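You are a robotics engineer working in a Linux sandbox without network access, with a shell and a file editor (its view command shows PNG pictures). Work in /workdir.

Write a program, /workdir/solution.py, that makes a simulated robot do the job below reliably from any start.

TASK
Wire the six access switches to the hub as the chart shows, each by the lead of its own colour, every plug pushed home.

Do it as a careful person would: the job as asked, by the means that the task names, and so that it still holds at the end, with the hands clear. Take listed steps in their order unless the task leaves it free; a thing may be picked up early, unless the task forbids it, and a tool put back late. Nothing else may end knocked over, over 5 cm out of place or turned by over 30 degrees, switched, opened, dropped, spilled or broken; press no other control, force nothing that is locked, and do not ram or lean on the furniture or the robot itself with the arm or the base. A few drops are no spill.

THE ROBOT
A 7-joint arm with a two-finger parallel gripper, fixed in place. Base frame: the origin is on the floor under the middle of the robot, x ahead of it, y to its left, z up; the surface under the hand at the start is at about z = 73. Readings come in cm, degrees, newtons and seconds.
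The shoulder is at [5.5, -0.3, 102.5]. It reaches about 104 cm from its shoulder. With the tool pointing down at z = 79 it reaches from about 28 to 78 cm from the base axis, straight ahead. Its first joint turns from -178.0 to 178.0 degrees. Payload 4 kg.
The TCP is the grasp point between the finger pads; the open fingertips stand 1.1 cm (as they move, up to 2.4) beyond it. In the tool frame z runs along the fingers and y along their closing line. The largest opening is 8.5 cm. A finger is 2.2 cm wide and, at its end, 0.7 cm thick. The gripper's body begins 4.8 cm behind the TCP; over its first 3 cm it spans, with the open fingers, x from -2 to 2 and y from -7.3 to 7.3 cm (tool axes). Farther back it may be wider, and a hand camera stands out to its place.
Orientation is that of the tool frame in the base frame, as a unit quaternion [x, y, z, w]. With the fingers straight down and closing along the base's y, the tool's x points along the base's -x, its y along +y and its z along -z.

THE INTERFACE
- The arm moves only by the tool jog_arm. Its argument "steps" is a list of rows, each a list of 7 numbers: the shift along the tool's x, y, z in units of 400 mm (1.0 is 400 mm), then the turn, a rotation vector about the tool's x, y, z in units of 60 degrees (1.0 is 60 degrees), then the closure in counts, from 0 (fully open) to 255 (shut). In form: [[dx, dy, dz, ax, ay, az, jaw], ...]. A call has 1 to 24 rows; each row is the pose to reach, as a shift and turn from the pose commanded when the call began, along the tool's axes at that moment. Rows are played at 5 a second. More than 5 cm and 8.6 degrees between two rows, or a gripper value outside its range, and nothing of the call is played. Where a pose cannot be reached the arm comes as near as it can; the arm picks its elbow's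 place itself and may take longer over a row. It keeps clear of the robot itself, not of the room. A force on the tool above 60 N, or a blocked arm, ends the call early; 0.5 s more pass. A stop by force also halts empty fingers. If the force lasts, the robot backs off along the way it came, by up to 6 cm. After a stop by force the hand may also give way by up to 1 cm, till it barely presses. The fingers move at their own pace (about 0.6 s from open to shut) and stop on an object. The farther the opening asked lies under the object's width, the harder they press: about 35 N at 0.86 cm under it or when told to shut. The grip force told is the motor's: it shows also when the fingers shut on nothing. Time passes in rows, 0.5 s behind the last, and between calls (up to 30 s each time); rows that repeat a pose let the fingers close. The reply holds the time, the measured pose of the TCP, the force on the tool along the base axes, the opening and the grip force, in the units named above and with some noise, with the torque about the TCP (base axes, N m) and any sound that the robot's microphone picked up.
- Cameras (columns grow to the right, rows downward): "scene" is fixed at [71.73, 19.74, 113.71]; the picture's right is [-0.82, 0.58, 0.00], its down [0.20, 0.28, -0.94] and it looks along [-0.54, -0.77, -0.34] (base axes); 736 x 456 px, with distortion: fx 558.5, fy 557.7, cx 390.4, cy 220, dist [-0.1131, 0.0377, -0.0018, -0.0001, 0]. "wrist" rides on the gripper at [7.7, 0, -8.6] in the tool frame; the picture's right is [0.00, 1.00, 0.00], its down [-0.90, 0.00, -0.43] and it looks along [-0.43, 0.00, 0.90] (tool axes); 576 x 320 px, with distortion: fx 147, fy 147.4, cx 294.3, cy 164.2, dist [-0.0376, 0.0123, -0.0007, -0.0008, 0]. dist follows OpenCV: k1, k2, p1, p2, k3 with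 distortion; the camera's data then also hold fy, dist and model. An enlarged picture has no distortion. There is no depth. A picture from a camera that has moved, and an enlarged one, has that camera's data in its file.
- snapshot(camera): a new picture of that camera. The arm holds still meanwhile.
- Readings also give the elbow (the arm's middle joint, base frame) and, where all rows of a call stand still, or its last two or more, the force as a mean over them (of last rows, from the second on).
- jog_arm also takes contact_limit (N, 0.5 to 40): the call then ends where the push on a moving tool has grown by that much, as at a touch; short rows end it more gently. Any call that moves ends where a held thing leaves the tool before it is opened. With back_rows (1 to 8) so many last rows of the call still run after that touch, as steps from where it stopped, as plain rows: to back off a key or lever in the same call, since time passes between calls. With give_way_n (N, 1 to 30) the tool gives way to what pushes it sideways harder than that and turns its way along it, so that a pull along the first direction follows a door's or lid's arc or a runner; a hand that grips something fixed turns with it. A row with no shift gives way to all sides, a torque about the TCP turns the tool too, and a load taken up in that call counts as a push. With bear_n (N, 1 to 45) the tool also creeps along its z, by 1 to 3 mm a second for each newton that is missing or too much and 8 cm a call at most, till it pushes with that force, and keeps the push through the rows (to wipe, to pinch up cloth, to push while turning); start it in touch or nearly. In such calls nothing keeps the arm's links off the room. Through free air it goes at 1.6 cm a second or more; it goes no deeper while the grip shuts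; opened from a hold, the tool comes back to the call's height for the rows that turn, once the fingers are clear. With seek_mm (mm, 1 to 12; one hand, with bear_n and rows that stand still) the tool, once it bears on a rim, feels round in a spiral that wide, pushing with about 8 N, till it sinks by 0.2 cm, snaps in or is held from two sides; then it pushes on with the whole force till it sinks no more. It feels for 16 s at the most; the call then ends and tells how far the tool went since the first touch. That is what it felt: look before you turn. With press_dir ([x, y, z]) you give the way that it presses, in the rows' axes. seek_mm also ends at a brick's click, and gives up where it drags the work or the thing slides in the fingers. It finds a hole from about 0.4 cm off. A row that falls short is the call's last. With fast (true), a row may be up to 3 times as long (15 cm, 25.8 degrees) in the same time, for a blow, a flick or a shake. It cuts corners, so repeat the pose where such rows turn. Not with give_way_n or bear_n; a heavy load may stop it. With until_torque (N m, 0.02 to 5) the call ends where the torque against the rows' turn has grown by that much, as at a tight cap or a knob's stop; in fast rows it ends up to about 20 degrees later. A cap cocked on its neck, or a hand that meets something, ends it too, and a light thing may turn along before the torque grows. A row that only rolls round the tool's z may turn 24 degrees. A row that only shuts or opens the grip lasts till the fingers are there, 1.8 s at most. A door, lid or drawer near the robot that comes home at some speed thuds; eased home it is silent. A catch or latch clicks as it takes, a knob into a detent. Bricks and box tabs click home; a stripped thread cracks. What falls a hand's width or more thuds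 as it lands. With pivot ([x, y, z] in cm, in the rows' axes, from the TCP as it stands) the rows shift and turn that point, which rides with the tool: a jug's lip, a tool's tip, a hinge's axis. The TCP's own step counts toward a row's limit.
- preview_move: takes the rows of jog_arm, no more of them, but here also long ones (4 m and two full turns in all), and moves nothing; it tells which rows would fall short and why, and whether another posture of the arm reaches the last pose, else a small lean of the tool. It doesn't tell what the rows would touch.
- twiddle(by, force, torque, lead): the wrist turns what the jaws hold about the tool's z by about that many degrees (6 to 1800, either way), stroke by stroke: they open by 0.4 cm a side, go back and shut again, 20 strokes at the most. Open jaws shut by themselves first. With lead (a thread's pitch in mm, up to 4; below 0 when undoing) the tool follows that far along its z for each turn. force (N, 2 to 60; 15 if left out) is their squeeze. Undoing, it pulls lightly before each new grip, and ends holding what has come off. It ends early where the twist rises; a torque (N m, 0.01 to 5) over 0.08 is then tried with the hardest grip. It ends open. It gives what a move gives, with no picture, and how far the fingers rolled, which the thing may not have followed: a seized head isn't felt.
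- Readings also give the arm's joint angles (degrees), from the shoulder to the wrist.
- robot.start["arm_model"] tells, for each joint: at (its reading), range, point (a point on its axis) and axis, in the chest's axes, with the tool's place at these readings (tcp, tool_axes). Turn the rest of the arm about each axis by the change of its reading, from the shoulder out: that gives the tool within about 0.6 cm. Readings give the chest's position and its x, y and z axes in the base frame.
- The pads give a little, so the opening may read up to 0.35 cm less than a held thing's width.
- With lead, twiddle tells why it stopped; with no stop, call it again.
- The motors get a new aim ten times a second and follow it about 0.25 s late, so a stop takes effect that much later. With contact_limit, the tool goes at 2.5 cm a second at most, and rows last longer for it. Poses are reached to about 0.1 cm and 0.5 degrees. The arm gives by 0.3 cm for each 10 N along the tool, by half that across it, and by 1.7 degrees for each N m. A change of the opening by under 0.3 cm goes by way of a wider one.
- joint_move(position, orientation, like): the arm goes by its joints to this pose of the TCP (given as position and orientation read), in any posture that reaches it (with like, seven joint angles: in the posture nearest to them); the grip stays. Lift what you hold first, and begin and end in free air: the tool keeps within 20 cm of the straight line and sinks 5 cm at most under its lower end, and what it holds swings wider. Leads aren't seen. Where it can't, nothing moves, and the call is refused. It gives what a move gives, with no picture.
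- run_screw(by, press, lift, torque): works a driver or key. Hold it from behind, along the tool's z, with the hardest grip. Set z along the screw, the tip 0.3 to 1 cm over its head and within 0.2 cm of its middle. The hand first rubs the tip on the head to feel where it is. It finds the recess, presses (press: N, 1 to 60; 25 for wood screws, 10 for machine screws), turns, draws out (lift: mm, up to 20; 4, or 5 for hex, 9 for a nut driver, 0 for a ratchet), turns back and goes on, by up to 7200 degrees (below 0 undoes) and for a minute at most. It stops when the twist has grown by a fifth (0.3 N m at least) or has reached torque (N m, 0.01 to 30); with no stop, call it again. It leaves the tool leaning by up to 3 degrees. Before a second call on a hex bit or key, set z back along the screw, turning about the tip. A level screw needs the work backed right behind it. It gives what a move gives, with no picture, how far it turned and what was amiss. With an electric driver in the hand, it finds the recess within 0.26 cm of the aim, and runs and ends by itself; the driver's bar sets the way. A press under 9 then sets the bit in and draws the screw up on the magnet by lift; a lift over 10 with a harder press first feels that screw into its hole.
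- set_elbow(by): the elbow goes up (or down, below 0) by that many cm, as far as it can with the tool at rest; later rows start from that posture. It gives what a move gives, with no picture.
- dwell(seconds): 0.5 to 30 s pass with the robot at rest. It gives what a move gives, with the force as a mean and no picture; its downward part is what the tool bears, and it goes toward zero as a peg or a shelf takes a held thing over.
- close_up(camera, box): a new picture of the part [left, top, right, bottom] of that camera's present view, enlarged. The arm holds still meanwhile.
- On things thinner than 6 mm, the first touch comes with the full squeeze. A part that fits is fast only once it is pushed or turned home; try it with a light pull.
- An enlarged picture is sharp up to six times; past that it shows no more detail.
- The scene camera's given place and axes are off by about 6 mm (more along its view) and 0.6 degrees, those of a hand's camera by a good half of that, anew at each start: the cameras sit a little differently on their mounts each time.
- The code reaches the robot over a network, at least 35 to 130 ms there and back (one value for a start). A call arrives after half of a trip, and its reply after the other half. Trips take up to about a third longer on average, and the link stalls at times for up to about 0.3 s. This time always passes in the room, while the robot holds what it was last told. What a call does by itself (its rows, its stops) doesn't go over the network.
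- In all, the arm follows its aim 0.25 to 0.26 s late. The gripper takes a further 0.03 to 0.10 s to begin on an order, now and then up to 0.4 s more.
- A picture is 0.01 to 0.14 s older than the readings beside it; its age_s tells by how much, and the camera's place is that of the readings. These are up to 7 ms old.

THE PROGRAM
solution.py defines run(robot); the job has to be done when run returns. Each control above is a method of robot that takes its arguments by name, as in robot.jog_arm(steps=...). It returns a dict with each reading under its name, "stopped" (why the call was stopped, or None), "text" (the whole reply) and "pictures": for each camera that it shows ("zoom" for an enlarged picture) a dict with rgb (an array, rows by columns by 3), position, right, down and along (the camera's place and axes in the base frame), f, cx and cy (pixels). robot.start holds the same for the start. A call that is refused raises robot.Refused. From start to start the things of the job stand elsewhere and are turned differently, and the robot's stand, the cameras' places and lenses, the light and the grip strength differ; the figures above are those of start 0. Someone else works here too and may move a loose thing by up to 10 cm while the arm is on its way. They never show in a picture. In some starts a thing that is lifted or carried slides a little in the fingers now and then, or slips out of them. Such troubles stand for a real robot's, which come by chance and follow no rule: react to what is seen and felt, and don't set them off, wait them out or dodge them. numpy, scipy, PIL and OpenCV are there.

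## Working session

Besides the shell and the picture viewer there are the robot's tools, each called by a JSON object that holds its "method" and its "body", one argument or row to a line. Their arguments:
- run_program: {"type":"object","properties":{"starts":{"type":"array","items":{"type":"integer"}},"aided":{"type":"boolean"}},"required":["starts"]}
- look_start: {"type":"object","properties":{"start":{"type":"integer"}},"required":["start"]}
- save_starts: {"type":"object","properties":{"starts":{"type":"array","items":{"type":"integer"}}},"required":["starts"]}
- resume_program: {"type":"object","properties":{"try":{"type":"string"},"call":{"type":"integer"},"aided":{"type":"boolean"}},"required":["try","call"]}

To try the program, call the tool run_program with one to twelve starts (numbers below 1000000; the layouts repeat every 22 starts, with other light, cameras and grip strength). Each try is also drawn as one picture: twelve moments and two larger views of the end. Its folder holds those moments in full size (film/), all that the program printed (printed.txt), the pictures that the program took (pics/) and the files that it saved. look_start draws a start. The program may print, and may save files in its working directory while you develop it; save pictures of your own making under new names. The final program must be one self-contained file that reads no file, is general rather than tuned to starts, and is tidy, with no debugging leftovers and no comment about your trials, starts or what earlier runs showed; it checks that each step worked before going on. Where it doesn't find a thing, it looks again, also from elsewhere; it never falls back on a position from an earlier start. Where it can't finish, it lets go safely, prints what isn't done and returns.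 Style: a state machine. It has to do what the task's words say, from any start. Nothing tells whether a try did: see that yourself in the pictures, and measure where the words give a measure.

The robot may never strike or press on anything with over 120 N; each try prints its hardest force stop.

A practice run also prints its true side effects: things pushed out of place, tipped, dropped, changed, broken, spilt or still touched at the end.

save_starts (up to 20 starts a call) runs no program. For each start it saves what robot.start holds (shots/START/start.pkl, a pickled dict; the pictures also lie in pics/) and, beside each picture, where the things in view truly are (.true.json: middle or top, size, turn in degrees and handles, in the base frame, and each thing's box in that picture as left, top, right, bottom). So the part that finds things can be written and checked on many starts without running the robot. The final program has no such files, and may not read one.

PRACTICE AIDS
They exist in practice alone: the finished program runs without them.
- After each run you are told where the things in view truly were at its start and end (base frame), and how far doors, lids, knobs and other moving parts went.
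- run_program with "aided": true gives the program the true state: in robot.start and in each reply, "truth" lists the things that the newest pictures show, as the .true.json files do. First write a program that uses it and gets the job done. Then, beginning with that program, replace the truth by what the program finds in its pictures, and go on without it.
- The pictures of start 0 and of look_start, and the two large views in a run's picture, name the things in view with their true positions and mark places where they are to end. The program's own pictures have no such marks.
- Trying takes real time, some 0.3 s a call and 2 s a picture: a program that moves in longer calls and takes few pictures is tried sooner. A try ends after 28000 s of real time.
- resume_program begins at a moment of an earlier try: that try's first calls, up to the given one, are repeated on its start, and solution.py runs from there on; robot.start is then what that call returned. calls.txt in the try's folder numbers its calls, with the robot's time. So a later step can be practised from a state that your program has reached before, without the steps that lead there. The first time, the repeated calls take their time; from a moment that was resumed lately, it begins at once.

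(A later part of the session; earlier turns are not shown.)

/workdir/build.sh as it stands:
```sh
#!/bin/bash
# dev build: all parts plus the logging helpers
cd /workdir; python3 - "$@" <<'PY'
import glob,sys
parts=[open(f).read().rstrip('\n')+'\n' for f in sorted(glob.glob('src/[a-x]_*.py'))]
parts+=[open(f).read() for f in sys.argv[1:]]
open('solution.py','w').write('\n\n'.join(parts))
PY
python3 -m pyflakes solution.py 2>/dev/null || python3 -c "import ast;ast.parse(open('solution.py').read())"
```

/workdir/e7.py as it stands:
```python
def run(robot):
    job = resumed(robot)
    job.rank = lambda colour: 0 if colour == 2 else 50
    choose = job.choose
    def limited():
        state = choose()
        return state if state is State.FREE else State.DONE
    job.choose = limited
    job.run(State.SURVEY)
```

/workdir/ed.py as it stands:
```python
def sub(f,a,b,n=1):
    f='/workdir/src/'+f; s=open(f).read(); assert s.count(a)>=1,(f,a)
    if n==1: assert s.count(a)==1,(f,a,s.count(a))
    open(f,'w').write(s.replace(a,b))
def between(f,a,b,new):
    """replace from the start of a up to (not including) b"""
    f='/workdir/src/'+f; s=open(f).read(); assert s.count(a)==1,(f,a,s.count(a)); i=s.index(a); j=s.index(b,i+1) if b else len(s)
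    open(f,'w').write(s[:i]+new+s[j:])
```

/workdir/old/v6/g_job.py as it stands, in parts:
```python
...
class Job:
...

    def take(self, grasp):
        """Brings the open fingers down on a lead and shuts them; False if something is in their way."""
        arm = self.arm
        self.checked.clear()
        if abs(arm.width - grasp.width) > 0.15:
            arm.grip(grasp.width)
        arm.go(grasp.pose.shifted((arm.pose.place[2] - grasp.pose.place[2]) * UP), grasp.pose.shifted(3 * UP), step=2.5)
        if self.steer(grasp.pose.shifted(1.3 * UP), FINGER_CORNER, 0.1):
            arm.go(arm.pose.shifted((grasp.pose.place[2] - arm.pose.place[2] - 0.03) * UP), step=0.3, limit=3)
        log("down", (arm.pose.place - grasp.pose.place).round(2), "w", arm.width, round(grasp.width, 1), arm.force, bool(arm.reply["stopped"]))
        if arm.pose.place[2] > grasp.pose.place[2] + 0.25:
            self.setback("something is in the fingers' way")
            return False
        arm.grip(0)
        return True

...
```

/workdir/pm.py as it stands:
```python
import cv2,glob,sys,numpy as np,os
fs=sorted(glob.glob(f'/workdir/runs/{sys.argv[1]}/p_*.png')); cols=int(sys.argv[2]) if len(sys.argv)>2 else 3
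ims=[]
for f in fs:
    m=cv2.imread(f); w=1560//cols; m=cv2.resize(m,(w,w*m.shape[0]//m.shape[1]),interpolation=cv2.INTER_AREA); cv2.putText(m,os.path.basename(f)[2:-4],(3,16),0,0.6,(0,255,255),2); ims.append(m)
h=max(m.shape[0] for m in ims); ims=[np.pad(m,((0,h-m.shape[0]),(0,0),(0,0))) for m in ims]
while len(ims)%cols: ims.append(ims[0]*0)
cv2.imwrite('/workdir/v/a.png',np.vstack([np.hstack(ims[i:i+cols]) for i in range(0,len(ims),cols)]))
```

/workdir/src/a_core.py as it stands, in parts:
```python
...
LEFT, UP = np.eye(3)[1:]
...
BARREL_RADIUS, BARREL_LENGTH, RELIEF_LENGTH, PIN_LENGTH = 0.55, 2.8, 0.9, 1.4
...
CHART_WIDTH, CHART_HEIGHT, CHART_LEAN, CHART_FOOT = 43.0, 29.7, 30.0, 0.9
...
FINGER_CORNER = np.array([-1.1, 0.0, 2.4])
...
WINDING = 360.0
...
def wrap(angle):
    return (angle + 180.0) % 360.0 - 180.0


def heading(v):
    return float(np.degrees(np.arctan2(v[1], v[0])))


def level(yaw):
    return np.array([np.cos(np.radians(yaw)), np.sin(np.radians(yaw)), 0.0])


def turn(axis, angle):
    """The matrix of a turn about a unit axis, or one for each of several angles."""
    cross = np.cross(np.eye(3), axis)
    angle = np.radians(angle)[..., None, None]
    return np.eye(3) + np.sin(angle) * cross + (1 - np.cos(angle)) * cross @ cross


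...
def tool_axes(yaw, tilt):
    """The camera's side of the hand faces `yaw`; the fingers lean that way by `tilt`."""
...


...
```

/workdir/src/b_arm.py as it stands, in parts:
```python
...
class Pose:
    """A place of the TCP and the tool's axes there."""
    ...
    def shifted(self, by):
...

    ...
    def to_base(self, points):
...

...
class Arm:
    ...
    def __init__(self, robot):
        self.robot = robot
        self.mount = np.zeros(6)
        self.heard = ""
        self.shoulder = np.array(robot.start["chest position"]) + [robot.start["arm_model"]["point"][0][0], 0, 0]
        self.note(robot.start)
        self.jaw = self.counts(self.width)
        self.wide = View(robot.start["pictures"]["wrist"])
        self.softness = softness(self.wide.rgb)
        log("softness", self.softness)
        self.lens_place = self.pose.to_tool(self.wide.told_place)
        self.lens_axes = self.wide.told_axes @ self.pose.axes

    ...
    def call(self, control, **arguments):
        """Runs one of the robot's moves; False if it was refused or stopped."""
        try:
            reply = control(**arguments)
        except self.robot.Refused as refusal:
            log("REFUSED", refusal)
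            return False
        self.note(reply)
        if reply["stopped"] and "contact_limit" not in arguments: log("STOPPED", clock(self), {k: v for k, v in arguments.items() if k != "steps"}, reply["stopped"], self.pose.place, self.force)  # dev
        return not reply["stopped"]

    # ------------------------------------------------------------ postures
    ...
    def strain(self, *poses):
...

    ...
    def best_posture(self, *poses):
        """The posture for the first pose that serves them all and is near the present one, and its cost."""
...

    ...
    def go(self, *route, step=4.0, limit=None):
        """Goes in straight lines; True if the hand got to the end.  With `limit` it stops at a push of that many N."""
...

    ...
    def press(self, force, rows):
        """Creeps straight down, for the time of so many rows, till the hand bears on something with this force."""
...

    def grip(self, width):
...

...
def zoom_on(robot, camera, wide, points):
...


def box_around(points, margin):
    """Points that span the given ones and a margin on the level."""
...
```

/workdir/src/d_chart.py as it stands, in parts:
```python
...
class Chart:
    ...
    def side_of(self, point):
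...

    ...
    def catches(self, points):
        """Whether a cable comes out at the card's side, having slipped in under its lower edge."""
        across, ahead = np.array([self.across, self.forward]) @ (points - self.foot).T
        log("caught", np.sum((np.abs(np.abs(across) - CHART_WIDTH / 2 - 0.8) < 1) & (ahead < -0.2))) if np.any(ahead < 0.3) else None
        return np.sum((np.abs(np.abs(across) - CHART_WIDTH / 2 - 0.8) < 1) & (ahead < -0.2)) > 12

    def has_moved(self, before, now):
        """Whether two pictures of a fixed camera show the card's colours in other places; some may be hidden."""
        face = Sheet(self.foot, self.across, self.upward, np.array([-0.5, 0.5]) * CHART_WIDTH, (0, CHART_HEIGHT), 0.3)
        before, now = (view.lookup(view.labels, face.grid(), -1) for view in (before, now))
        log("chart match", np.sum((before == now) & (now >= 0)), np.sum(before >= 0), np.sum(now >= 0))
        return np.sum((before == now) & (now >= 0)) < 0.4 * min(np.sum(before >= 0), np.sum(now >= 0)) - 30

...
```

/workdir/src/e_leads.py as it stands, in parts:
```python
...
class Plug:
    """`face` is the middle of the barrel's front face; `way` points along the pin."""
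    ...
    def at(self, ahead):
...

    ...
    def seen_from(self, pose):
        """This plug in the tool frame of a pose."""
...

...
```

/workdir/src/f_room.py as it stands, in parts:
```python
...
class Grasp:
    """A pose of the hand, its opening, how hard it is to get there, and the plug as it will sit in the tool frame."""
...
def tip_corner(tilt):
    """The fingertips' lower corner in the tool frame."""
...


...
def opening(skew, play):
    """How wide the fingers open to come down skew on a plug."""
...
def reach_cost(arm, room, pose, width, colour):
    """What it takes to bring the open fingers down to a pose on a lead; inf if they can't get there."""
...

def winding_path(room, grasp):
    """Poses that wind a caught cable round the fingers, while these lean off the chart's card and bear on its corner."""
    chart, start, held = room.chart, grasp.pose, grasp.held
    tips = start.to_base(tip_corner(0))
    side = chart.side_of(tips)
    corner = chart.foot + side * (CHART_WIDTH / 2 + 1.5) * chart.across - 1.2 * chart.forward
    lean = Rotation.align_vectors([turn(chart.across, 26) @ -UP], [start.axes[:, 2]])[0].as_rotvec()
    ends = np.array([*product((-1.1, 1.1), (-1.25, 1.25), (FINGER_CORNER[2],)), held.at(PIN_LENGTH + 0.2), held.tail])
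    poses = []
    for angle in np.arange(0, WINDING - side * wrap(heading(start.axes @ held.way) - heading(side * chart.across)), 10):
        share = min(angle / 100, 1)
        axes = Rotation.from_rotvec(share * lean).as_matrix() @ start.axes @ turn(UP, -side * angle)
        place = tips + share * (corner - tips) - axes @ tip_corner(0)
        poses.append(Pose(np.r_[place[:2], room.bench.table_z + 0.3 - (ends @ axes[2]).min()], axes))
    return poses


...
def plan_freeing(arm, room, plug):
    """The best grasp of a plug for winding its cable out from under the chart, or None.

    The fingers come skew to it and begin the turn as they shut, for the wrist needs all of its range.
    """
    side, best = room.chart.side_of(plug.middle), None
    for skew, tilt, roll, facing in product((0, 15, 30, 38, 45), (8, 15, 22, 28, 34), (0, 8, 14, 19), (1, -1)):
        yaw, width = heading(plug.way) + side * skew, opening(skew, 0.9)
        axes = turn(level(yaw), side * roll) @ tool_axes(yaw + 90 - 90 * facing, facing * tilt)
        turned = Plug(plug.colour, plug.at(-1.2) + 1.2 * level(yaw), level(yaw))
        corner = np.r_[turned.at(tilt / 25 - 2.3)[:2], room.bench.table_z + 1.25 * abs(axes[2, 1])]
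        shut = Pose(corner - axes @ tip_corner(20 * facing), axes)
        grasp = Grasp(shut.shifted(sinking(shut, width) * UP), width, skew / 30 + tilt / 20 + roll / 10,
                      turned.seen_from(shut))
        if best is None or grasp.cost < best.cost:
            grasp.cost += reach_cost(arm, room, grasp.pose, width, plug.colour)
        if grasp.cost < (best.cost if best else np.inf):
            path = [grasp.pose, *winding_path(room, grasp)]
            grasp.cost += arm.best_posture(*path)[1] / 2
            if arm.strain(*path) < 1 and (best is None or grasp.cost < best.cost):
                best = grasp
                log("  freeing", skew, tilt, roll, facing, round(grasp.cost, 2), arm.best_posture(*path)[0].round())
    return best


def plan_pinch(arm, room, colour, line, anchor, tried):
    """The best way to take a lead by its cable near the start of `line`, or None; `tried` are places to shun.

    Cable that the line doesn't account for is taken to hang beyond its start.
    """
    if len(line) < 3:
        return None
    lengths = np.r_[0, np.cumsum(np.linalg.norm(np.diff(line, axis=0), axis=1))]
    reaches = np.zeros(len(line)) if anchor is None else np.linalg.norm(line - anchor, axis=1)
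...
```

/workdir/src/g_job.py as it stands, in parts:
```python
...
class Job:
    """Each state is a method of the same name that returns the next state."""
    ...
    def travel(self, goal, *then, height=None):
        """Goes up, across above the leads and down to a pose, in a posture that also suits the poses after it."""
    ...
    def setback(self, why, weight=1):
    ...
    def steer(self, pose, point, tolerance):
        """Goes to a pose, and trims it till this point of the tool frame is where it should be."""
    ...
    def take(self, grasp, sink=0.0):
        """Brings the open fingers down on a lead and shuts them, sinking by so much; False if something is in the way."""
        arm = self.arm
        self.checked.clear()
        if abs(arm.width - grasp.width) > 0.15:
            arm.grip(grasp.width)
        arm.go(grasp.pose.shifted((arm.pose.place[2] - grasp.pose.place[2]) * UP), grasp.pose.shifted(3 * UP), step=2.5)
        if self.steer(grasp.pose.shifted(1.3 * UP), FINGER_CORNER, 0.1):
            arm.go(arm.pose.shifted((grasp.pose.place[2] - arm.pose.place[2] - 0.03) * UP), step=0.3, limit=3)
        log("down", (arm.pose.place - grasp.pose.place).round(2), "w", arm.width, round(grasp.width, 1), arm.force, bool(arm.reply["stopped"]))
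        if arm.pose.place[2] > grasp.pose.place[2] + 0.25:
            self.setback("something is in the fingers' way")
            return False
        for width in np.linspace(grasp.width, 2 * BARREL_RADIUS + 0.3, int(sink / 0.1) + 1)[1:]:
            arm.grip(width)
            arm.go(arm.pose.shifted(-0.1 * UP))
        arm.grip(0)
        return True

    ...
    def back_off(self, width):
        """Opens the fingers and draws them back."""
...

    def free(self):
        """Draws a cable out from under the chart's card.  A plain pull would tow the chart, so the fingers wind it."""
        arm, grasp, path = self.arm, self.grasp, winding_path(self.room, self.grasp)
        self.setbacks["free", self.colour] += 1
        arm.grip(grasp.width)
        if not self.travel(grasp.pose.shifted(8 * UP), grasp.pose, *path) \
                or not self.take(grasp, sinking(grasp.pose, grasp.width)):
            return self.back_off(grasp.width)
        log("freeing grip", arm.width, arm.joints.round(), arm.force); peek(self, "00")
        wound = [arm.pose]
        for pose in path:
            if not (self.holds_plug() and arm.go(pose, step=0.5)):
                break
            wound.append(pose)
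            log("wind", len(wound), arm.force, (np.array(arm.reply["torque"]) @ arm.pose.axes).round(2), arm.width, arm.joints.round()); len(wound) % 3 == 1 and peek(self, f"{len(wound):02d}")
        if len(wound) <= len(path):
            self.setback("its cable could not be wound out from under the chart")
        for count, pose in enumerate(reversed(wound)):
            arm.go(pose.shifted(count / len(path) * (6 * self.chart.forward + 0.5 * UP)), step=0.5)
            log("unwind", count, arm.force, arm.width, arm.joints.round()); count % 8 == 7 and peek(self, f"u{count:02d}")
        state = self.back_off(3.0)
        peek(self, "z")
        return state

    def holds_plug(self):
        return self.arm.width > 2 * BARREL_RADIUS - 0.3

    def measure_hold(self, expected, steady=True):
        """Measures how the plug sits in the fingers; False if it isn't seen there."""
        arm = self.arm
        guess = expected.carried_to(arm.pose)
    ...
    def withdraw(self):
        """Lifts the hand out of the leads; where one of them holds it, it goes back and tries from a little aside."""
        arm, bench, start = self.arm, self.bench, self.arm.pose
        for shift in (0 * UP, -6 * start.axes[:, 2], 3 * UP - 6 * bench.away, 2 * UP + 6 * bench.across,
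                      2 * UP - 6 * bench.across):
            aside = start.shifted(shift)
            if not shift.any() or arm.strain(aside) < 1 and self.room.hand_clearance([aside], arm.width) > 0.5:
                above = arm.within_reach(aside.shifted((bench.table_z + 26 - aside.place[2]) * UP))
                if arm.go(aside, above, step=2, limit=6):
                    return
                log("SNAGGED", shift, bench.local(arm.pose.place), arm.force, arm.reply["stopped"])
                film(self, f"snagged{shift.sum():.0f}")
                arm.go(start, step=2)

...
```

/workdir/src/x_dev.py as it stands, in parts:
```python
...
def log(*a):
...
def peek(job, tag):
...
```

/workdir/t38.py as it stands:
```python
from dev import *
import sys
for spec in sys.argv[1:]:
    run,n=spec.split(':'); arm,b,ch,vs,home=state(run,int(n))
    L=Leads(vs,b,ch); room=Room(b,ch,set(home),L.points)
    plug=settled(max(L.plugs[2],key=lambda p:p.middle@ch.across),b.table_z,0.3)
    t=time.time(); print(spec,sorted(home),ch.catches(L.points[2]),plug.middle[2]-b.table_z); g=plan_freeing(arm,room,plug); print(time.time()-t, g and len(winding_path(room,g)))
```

View /workdir/v/a.png

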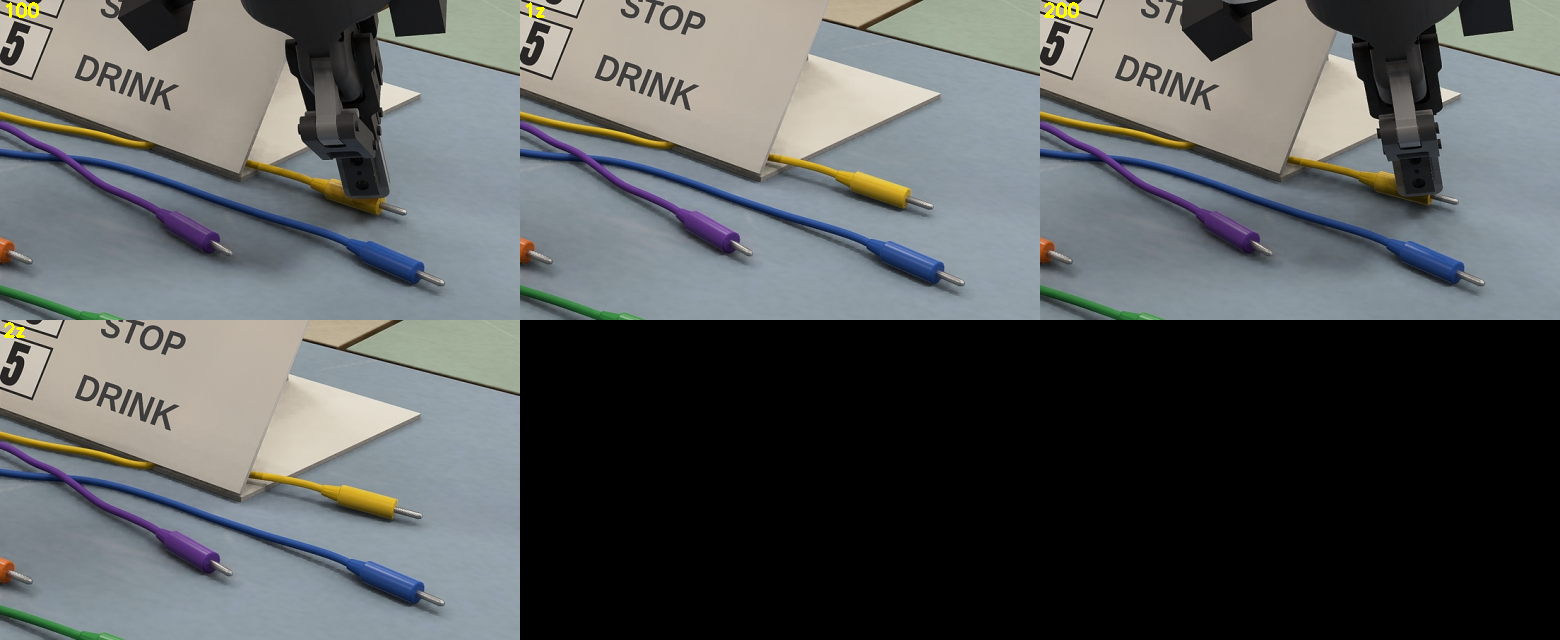

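```bash
cd /workdir && python3 - <<'E'
from ed import *
sub('f_room.py','''    for skew, tilt, roll, facing in product((0, 15, 30, 38, 45), (8, 15, 22, 28, 34), (0, 8, 14, 19), (1, -1)):
''','''    leans = ((8, 0), (15, 0), (22, 0), (28, 0), (34, 0), (40, 0), (8, 8), (15, 8), (8, 14))
    for skew, (tilt, roll), facing in product((0, 15, 30, 38, 45, 52), leans, (1, -1)):
''')
between('d_chart.py','        log("caught"','    def has_moved','''        log("caught", np.sum((np.abs(np.abs(across) - CHART_WIDTH / 2 - 1.5) < 2) & (ahead < -0.2))) if np.any(ahead < 0.3) else None
        return np.sum((np.abs(np.abs(across) - CHART_WIDTH / 2 - 1.5) < 2) & (ahead < -0.2)) > 15

''')
sub('b_arm.py','''        self.heard = ""
''','''        self.heard, self.stopped = "", False
''')
sub('b_arm.py','''        return not reply["stopped"]
''','''        self.stopped = bool(reply["stopped"])
        return not self.stopped
''')
sub('g_job.py','''                if arm.go(aside, above, step=2, limit=6):
''','''                if arm.go(aside, above, step=2, limit=6) or not arm.stopped:
''')
E
python3 t38.py 024_start18:1 023_start128:13 023_start24:15;  ./build.sh res.py e7.py
```

```text
caught 255
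024_start18:1 [] True 0.5499999999999972
  freeing 45 8 14 1 6.72 [ -33.   78.   51.   34.  114.  -75. -169.]
  freeing 45 8 14 -1 6.04 [ -35.   76.   41.   34.  -56.   72. -171.]
0.7505044937133789 32
caught 210
023_start128:13 [0, 1, 2, 4, 5, 6, 7, 9, 10, 11] True 0.5499999999999972
  freeing 45 8 14 1 6.66 [ -33.   78.   51.   34.  114.  -75. -170.]
  freeing 45 8 14 -1 5.97 [ -35.   76.   41.   34.  -56.   72. -171.]
0.6474132537841797 32
caught 171
023_start24:15 [0, 1, 2, 4, 5, 6, 7, 9, 10, 11] True 0.5499999999999972
  freeing 38 34 0 1 5.34 [ -68.   82.   61.   42.  109.  -44. -165.]
  freeing 38 34 0 -1 4.75 [ -68.   82.   61.   42.  -71.   44. -165.]
  freeing 38 40 0 -1 4.62 [ -68.   76.   41.   52.  -60.   26. -159.]
  freeing 45 34 0 -1 4.5 [ -71.   79.   51.   43.  -68.   42. -154.]
  freeing 45 40 0 -1 4.36 [ -73.   74.   31.   53.  -59.   24. -146.]
  freeing 52 40 0 -1 4.24 [ -79.   72.   21.   52.  -55.   24. -136.]
0.6528973579406738 30
```

{"method": "resume_program", "body": {
  "try": "024_start18",
  "call": 80
}}

```text
start 18: the program ran to its end; ended at 238 s after 124 calls; force stops 0; side effects: none; picture: runs/029_start18/film.png
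truly, at the start (base frame, cm): red lead middle [51.0, -10.1, 73.3]; red plug middle [51.9, 13.2, 73.5], turned 161.0 degrees; red plug middle [50.4, -33.4, 73.5], turned 132.0 degrees; yellow lead middle [62.6, -24.9, 73.4]; yellow plug middle [60.6, -1.7, 73.5], turned 6.0 degrees; yellow plug middle [65.0, -47.8, 73.6], turned 178.0 degrees; green lead middle [43.1, -24.2, 73.3]; green plug middle [41.8, -0.9, 73.5], turned 16.0 degrees; green plug middle [44.4, -47.5, 73.5], turned 165.0 degrees; blue lead middle [57.0, -29.8, 73.3]; blue plug middle [52.4, -7.2, 73.5], turned 135.0 degrees; blue plug middle [59.4, -52.5, 73.5], turned -9.0 degrees; orange lead middle [47.5, -14.5, 73.3]; orange plug middle [47.8, 8.9, 73.5], turned 38.0 degrees; orange plug middle [47.2, -37.8, 73.5], turned 173.0 degrees; purple lead middle [58.5, -21.4, 73.4]
truly, at the end (base frame, cm): red lead middle [51.0, -10.1, 73.3]; red plug middle [51.9, 13.2, 73.5], turned 161.0 degrees; red plug middle [50.4, -33.4, 73.5], turned 132.0 degrees; yellow lead middle [62.6, -25.1, 73.4]; yellow plug middle [60.6, -1.9, 73.6], turned 5.0 degrees; yellow plug middle [65.6, -48.0, 73.6], turned -174.0 degrees; green lead middle [43.1, -24.2, 73.3]; green plug middle [41.8, -0.9, 73.5], turned 16.0 degrees; green plug middle [44.4, -47.5, 73.5], turned 165.0 degrees; blue lead middle [57.0, -29.8, 73.3]; blue plug middle [52.4, -7.2, 73.5], turned 135.0 degrees; blue plug middle [59.4, -52.5, 73.5], turned -9.0 degrees; orange lead middle [47.5, -14.5, 73.3]; orange plug middle [47.8, 8.9, 73.5], turned 38.0 degrees; orange plug middle [47.2, -37.8, 73.5], turned 173.0 degrees; purple lead middle [58.5, -21.4, 73.4]
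yellow lead: its cable could not be wound out from under the chart
yellow lead: its cable could not be wound out from under the chart
```

```bash
cd /workdir && cut -c1-190 runs/029_start18/log.txt | grep -v rank | tail -n +5 | head -70; python3 pm.py 029_start18 2
```

```text
STATE SURVEY t=84.2 real=3
chart match 877 884 880
survey 1
STATE CHOOSE t=93.7 real=22
caught 252
  freeing 45 8 14 1 6.94 [ -34.   78.   51.   33.  114.  -75. -169.]
  freeing 45 8 14 -1 6.39 [ -35.   76.   41.   33.  -56.   72. -170.]
  move yellow 4 FREE False (4.7, 6.39, -2.8)
chosen FREE yellow [26.2 29.5  3.2] to None cost 6.39 tilt 16
STATE FREE t=93.7 real=22
down [-0.08  0.01 -0.08] w 4.7 4.7 [-0.9 -0.3  0.3] False
freeing grip 0.0 [ -35.   75.   40.   34.  -55.   72. -170.] [-0.7   1.33  8.26]
PRINT yellow lead: its cable could not be wound out from under the chart
unwind 0 [-1.16  0.77  9.06] 0.0 [ -35.   75.   40.   34.  -55.   72. -170.]
STATE SURVEY t=140.1 real=65
chart match 838 884 935
survey 2
STATE CHOOSE t=166.2 real=95
caught 205
  freeing 38 8 14 1 6.82 [ -34.   79.   51.   31.  114.  -76. -170.]
  freeing 38 8 14 -1 6.27 [ -36.   77.   41.   31.  -56.   73. -171.]
  move yellow 4 FREE False (4.0, 6.27, -2.8)
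chosen FREE yellow [26.4 29.8  3.1] to None cost 6.27 tilt 16
STATE FREE t=166.2 real=96
down [ 0.01 -0.06  0.01] w 4.0 4.0 [ 0.  -0.5  1.1] False
freeing grip 0.02 [ -36.   76.   40.   30.  -55.   74. -172.] [-0.48  0.92  6.73]
PRINT yellow lead: its cable could not be wound out from under the chart
unwind 0 [-0.48  1.02  7.46] 0.02 [ -36.   76.   40.   30.  -55.   74. -172.]
STATE SURVEY t=211.0 real=139
chart match 837 884 937
survey 3
STATE CHOOSE t=237.2 real=172
caught 196
  move yellow 4 FREE False None
  move red 0.0 PICK (array([-35.1,  16.8,   0.5]), 178, 0) (2.5, 0.07, -2.3)
  move orange 0.0 PICK (array([15.6, 12.1,  0.5]), -1, 0) (2.5, 0.07, -2.3)
  move green 0.0 PICK (array([-20.9,   6.7,   0.5]), -177, 0) (2.5, 0.34, -2.3)
  move blue 0.0 PICK (array([30.3, 24.4,  0.5]), -10, 0) (2.5, 0.07, -2.3)
  move purple 0.0 PICK (array([21.9, 20.5,  0.5]), -17, 0) (2.5, 0.07, -2.3)
chosen PICK red [-33.2  16.8   2.4] to 6 cost 0.07 tilt 50
```

View /workdir/v/a.png

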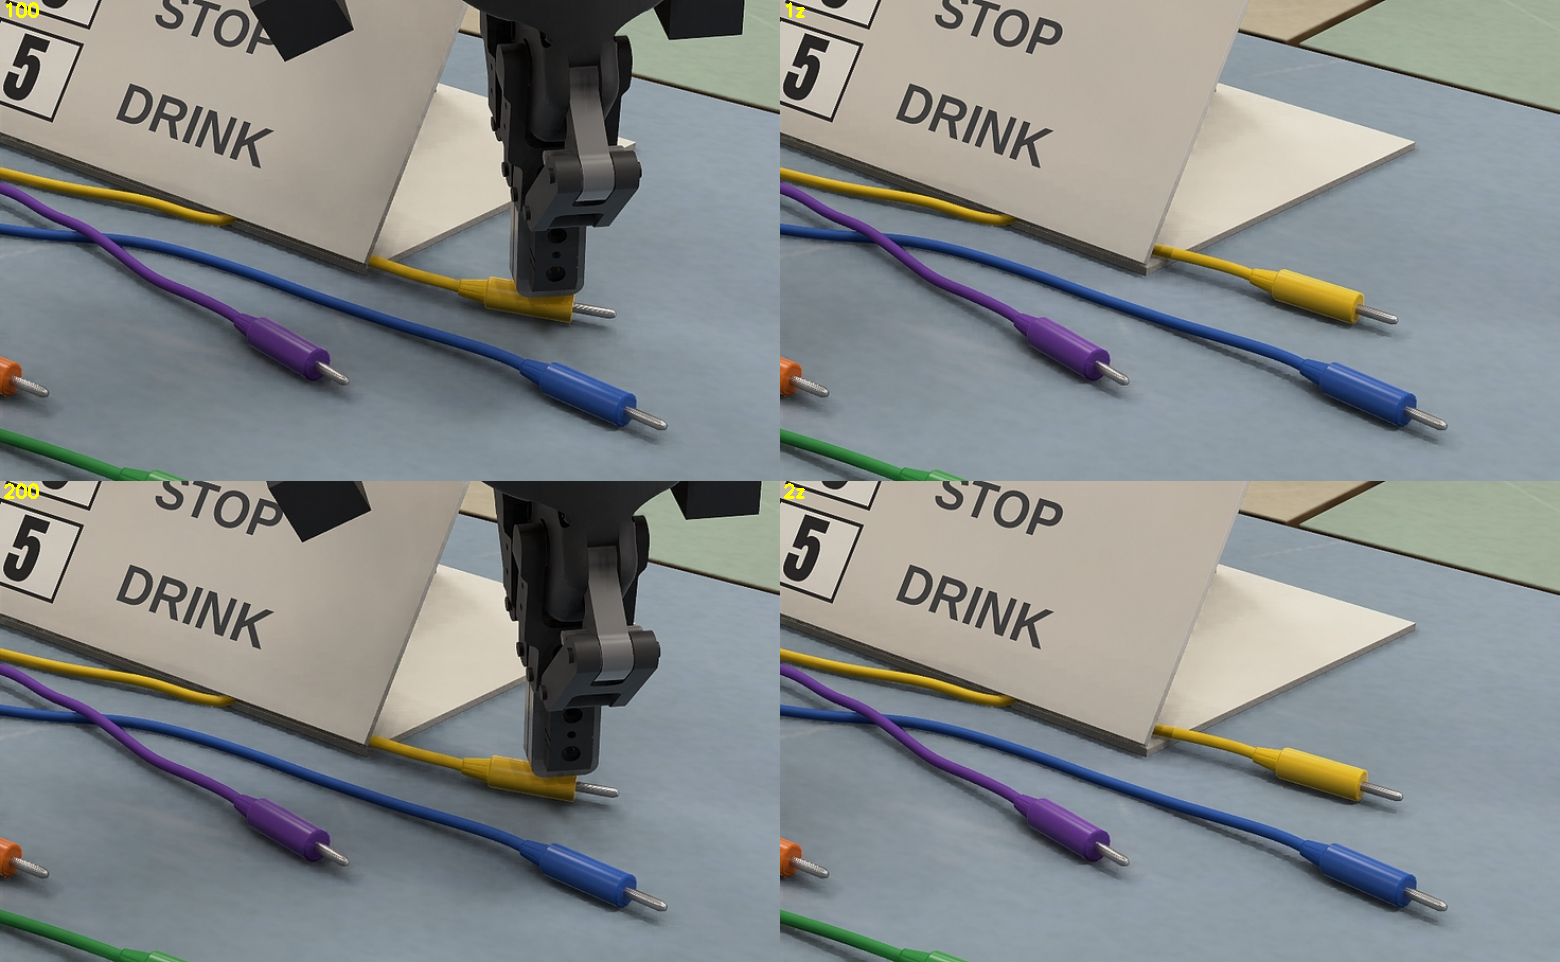

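```bash
cd /workdir && cat > e8.py <<'E'
def take(self, grasp, sink=0.0):
    arm = self.arm; tz = self.bench.table_z
    arm.go(grasp.pose.shifted((arm.pose.place[2] - grasp.pose.place[2]) * UP), grasp.pose.shifted(3 * UP), step=2.5)
    if self.steer(grasp.pose.shifted(1.3 * UP), FINGER_CORNER, 0.1):
        arm.go(arm.pose.shifted((grasp.pose.place[2] - arm.pose.place[2] - 0.03) * UP), step=0.3, limit=3)
    def say(tag):
        arm.call(arm.robot.dwell, seconds=0.6)
        w = arm.width
        log(tag, (arm.pose.place - grasp.pose.place).round(2), w, arm.force, (arm.pose.to_base([(x, y, 2.4) for x in (-1.1, 1.1) for y in (-w / 2 - 0.7, -w / 2, w / 2, w / 2 + 0.7)])[:, 2] - tz).round(2))
        z = zoom_on(self.robot, "scene", self.scene, box_around([grasp.pose.to_base(tip_corner(0))], 3))
        cv2.imwrite(f"p_{tag}.png", z["rgb"][:, :, ::-1])
    say("00")
    for k, width in enumerate(np.linspace(grasp.width, 2 * BARREL_RADIUS + 0.3, int(sink / 0.1) + 1)[1:]):
        arm.grip(width); say(f"{k+1}a")
        arm.press(3, 4); say(f"{k+1}b")
    arm.grip(0); say("9")
    raise SystemExit
Job.take = take
_run = run
def run(robot):
    try: _run(robot)
    except SystemExit: pass
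E
./build.sh res.py e7.py e8.py
```

```text
(no output)
```

{"method": "resume_program", "body": {
  "try": "024_start18",
  "call": 80
}}

```text
start 18: the program ran to its end; ended at 142 s after 62 calls; force stops 0; side effects: none; picture: runs/030_start18/film.png
truly, at the start (base frame, cm): red lead middle [51.0, -10.1, 73.3]; red plug middle [51.9, 13.2, 73.5], turned 161.0 degrees; red plug middle [50.4, -33.4, 73.5], turned 132.0 degrees; yellow lead middle [62.6, -24.9, 73.4]; yellow plug middle [60.6, -1.7, 73.5], turned 6.0 degrees; yellow plug middle [65.0, -47.8, 73.6], turned 178.0 degrees; green lead middle [43.1, -24.2, 73.3]; green plug middle [41.8, -0.9, 73.5], turned 16.0 degrees; green plug middle [44.4, -47.5, 73.5], turned 165.0 degrees; blue lead middle [57.0, -29.8, 73.3]; blue plug middle [52.4, -7.2, 73.5], turned 135.0 degrees; blue plug middle [59.4, -52.5, 73.5], turned -9.0 degrees; orange lead middle [47.5, -14.5, 73.3]; orange plug middle [47.8, 8.9, 73.5], turned 38.0 degrees; orange plug middle [47.2, -37.8, 73.5], turned 173.0 degrees; purple lead middle [58.5, -21.4, 73.4]
truly, at the end (base frame, cm): red lead middle [51.0, -10.1, 73.3]; red plug middle [51.9, 13.2, 73.5], turned 161.0 degrees; red plug middle [50.4, -33.4, 73.5], turned 132.0 degrees; yellow lead middle [62.6, -25.0, 73.4]; yellow plug middle [60.6, -1.8, 73.6], turned 5.0 degrees; yellow plug middle [65.8, -48.0, 73.6], turned -172.0 degrees; green lead middle [43.1, -24.2, 73.3]; green plug middle [41.8, -0.9, 73.5], turned 16.0 degrees; green plug middle [44.4, -47.5, 73.5], turned 165.0 degrees; blue lead middle [57.0, -29.8, 73.3]; blue plug middle [52.4, -7.2, 73.5], turned 135.0 degrees; blue plug middle [59.4, -52.5, 73.5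], turned -9.0 degrees; orange lead middle [47.5, -14.5, 73.3]; orange plug middle [47.8, 8.9, 73.5], turned 38.0 degrees; orange plug middle [47.2, -37.8, 73.5], turned 173.0 degrees; purple lead middle [58.5, -21.4, 73.4]
```

```bash
cd /workdir && cut -c1-190 runs/030_start18/log.txt | grep -v rank | tail -n +12 | head -70; python3 pm.py 030_start18 4
```

```text
  move yellow 4 FREE False (4.7, 6.34, -2.8)
chosen FREE yellow [26.2 29.5  3.2] to None cost 6.34 tilt 16
STATE FREE t=93.7 real=25
00 [-0.13  0.05 -0.06] 4.73 [ 0.22 -0.08 -0.03] [ 0.23  0.4   1.55  1.72 -0.07  0.1   1.25  1.42]
1a [-0.14  0.05 -0.06] 3.8 [-0.12  0.13 -0.16] [0.34 0.51 1.43 1.6  0.04 0.21 1.14 1.31]
1b [-0.1   0.04 -0.28] 3.83 [-1.08  1.07  3.98] [ 0.12  0.29  1.21  1.38 -0.18 -0.01  0.92  1.09]
2a [-0.21 -0.08 -0.3 ] 3.02 [-1.99 -0.3   3.81] [ 0.2   0.37  1.09  1.26 -0.09  0.07  0.79  0.96]
2b [-0.21 -0.08 -0.29] 3.02 [-1.44 -0.15  3.17] [ 0.21  0.38  1.1   1.27 -0.08  0.08  0.8   0.97]
3a [-0.14 -0.07 -0.35] 2.23 [-0.62 -0.22  2.62] [ 0.25  0.42  0.95  1.12 -0.05  0.12  0.65  0.82]
3b [-0.14 -0.07 -0.35] 2.23 [-0.77 -0.38  2.74] [ 0.25  0.42  0.95  1.12 -0.05  0.12  0.65  0.82]
4a [ 0.06  0.13 -0.16] 1.34 [0.95 0.47 4.19] [0.55 0.72 1.04 1.21 0.24 0.41 0.73 0.9 ]
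4b [ 0.03  0.15 -0.15] 1.36 [1.46 0.32 2.84] [0.55 0.72 1.05 1.22 0.25 0.42 0.74 0.91]
STOPPED t=140.4 real=86 {} stopped in row 2: the held thing left the tool; the commanded pose is now the measured one [ 64.5  -48.14  76.44] [-0.14  1.02  5.45]
9 [-0.01 -0.04  0.22] 0.0 [-0.12 -0.19  0.13] [1.09 1.26 1.26 1.44 0.78 0.95 0.95 1.12]
```

View /workdir/v/a.png

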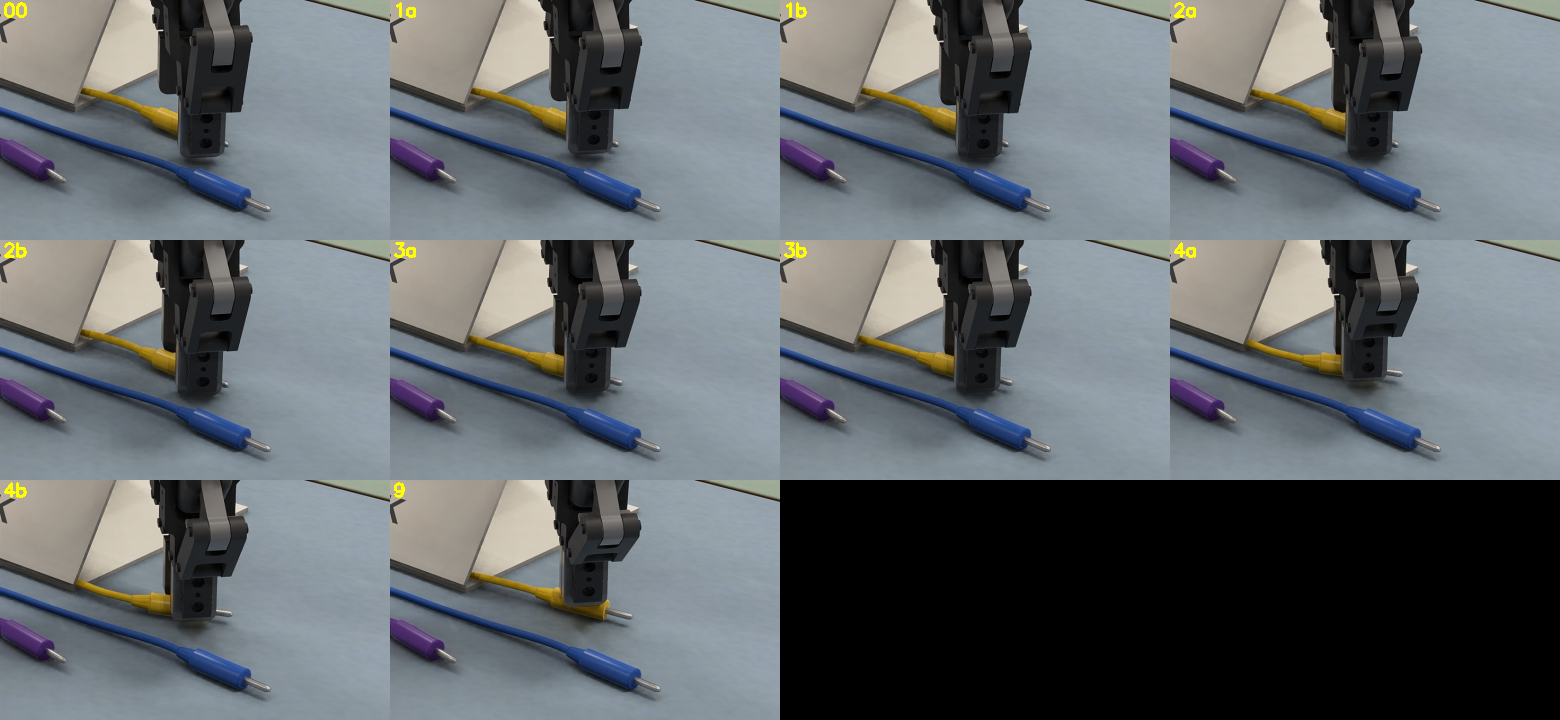

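```bash
cd /workdir && python3 - <<'E'
from ed import *
between('f_room.py','def winding_path(','def plan_pinch(','''def winding_path(arm, room, grasp):
    """Poses that wind a caught cable round the fingers, as far as the wrist turns, and how many degrees that is short.

    The fingers lean off the chart's card and bear on its corner.
    """
    chart, start, held = room.chart, grasp.pose, grasp.held
    tips = start.to_base(tip_corner(0))
    side = chart.side_of(tips)
    corner = chart.foot + side * (CHART_WIDTH / 2 + 1.5) * chart.across - 1.2 * chart.forward
    lean = Rotation.align_vectors([turn(chart.across, 26) @ -UP], [start.axes[:, 2]])[0].as_rotvec()
    ends = np.array([*product((-1.1, 1.1), (-1.25, 1.25), (FINGER_CORNER[2],)), held.at(PIN_LENGTH + 0.2), held.tail])
    angles = np.arange(0, WINDING - side * wrap(heading(start.axes @ held.way) - heading(side * chart.across)), 10)
    poses = []
    for angle in angles:
        share = min(angle / 100, 1)
        axes = Rotation.from_rotvec(share * lean).as_matrix() @ start.axes @ turn(UP, -side * angle)
        place = tips + share * (corner - tips) - axes @ tip_corner(0)
        poses.append(Pose(np.r_[place[:2], room.bench.table_z + 0.3 - (ends @ axes[2]).min()], axes))
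    while poses and arm.strain(start, *poses) >= 1:
        poses.pop()
    return poses, 10 * (len(angles) - len(poses))


def plan_freeing(arm, room, plug):
    """The best grasp of a plug for winding its cable out from under the chart, or None.

    A whole turn takes all of the wrist's range, and fingers that come skew to the plug and begin the turn as they shut.
    """
    side, best = room.chart.side_of(plug.middle), None
    for skew, tilt, facing in product((0, 30, 38, 45), (8, 20, 34, 40), (1, -1)):
        yaw, width = heading(plug.way) + side * skew, opening(skew, 0.9)
        axes = turn(level(yaw), 0 if skew else 8 * side) @ tool_axes(yaw + 90 - 90 * facing, facing * tilt)
        turned = Plug(plug.colour, plug.at(-1.2) + 1.2 * level(yaw), level(yaw))
        corner = np.r_[turned.at(tilt / 80 - 2.0)[:2], room.bench.table_z + (width / 2 + 0.7) * abs(axes[2, 1])]
        pose = Pose(corner - axes @ tip_corner(20 * facing), axes)
        grasp = Grasp(pose, width, skew / 30 + reach_cost(arm, room, pose, width, plug.colour), turned.seen_from(pose))
        if grasp.cost < (best.cost if best else np.inf):
            path, short = winding_path(arm, room, grasp)
            grasp.cost += short / 30 + arm.best_posture(pose, *path)[1] / 2
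            log("  freeing", skew, tilt, facing, round(grasp.cost, 2), short, arm.best_posture(pose, *path)[0].round())
            if short < 170 and (best is None or grasp.cost < best.cost):
                best = grasp
    return best


''')
sub('g_job.py','''        """Brings the open fingers down on a lead and shuts them, sinking by so much; False if something is in the way."""''','''        """Brings the open fingers down on a lead and shuts them; False if something is in their way."""''')
sub('g_job.py','def take(self, grasp, sink=0.0):','def take(self, grasp):')
sub('g_job.py','''        for width in np.linspace(grasp.width, 2 * BARREL_RADIUS + 0.3, int(sink / 0.1) + 1)[1:]:
            arm.grip(width)
            arm.go(arm.pose.shifted(-0.1 * UP))
''','')
between('g_job.py','    def free(self):','    def holds_plug','''    def free(self):
        """Draws a cable out from under the chart's card.  A plain pull would tow the chart, so the fingers wind it.

        After a whole turn the plug is laid in front of the chart; after less, farther out, with room for a better grasp.
        """
        arm, chart, grasp = self.arm, self.chart, self.grasp
        path, short = winding_path(arm, self.room, grasp)
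        self.setbacks["free", self.colour] += 1
        arm.grip(grasp.width)
        if not self.travel(grasp.pose.shifted(8 * UP), grasp.pose, *path) or not self.take(grasp):
            return self.back_off(grasp.width)
        log("freeing grip", arm.width, arm.joints.round(), arm.force); peek(self, "00")
        wound = [arm.pose]
        for pose in path:
            if not (self.holds_plug() and arm.go(pose, step=0.5)):
                break
            wound.append(pose)
            log("wind", len(wound), arm.force, (np.array(arm.reply["torque"]) @ arm.pose.axes).round(2), arm.width, arm.joints.round()); (len(wound) % 3 == 1 or pose is path[-1]) and peek(self, f"{len(wound):02d}")
        if not self.holds_plug():
            self.setback("the plug slipped out")
        whole = short + 10 * (len(path) - len(wound)) < 30
        shift = 6 * chart.forward if whole else 3.5 * chart.side_of(grasp.pose.place) * chart.across
        for count, pose in enumerate(reversed(wound)):
            arm.go(pose.shifted(count / len(path) * shift + 0.1 * UP), step=0.5)
            count % 4 == 0 and log("unwind", count, arm.force, arm.width, arm.joints.round()); count % 10 == 9 and peek(self, f"u{count:02d}")
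        state = self.back_off(grasp.width)
        peek(self, "z")
        return state

''')
sub('../t38.py','g and len(winding_path(room,g))','g and len(winding_path(arm,room,g)[0])')
E
python3 t38.py 024_start18:1 023_start24:15; sed -n '58,90p' runs/023_start24/calls.txt | tr '\n' ';'
```

```text
caught 255
024_start18:1 [] True 0.5499999999999972
  freeing 0 8 1 6.1 110 [-52.  79. -62.  37.  67.  73. -78.]
  freeing 0 8 -1 6.66 110 [ -52.   79.  -62.   37. -113.  -73.  -78.]
0.28777623176574707 26
caught 171
023_start24:15 [0, 1, 2, 4, 5, 6, 7, 9, 10, 11] True 0.5499999999999972
  freeing 0 34 1 6.86 110 [-87.  85. -60.  27.  93.  64. -81.]
  freeing 0 34 -1 7.58 110 [-87.  85. -60.  27. -87. -64. -81.]
  freeing 0 40 1 6.56 120 [-88.  85. -60.  35. 103.  64. -91.]
  freeing 30 34 1 7.02 120 [-96.  82. -61.  41.  90.  54. -53.]
  freeing 30 34 -1 7.56 120 [-96.  82. -61.  41. -90. -54. -53.]
  freeing 38 34 1 3.76 0 [ -67.   82.   61.   44.  107.  -44. -163.]
  freeing 38 34 -1 3.17 0 [ -67.   82.   61.   44.  -73.   44. -163.]
  freeing 45 34 1 3.27 0 [ -72.   76.   41.   45.  122.  -37. -155.]
  freeing 45 34 -1 2.65 0 [ -72.   76.   41.   45.  -58.   37. -155.]
  freeing 45 40 1 2.84 0 [ -73.   73.   32.   55.  118.  -23. -142.]
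  freeing 45 40 -1 2.24 0 [ -77.   71.   21.   55.  -46.   19. -151.]
0.6508853435516357 31
58 71.4 s close_up;59 71.5 s snapshot;60 73.7 s joint_move;61 75.8 s joint_move;62 75.9 s close_up;63 75.9 s close_up;64 76.0 s close_up;65 76.0 s close_up;66 78.3 s joint_move;67 80.7 s joint_move;68 80.7 s close_up;69 80.8 s close_up;70 80.9 s close_up;71 80.9 s close_up;72 82.6 s joint_move;73 84.1 s joint_move;74 84.1 s close_up;75 84.2 s close_up;76 84.3 s close_up;77 84.3 s close_up;78 87.4 s jog_arm;79 89.9 s joint_move;80 92.1 s joint_move;81 94.5 s joint_move;82 96.9 s joint_move;83 99.3 s joint_move;84 101.7 s joint_move;85 102.6 s joint_move;86 102.7 s close_up;87 104.0 s jog_arm;88 104.1 s close_up;89 106.0 s jog_arm;90 107.0 s jog_arm;
```

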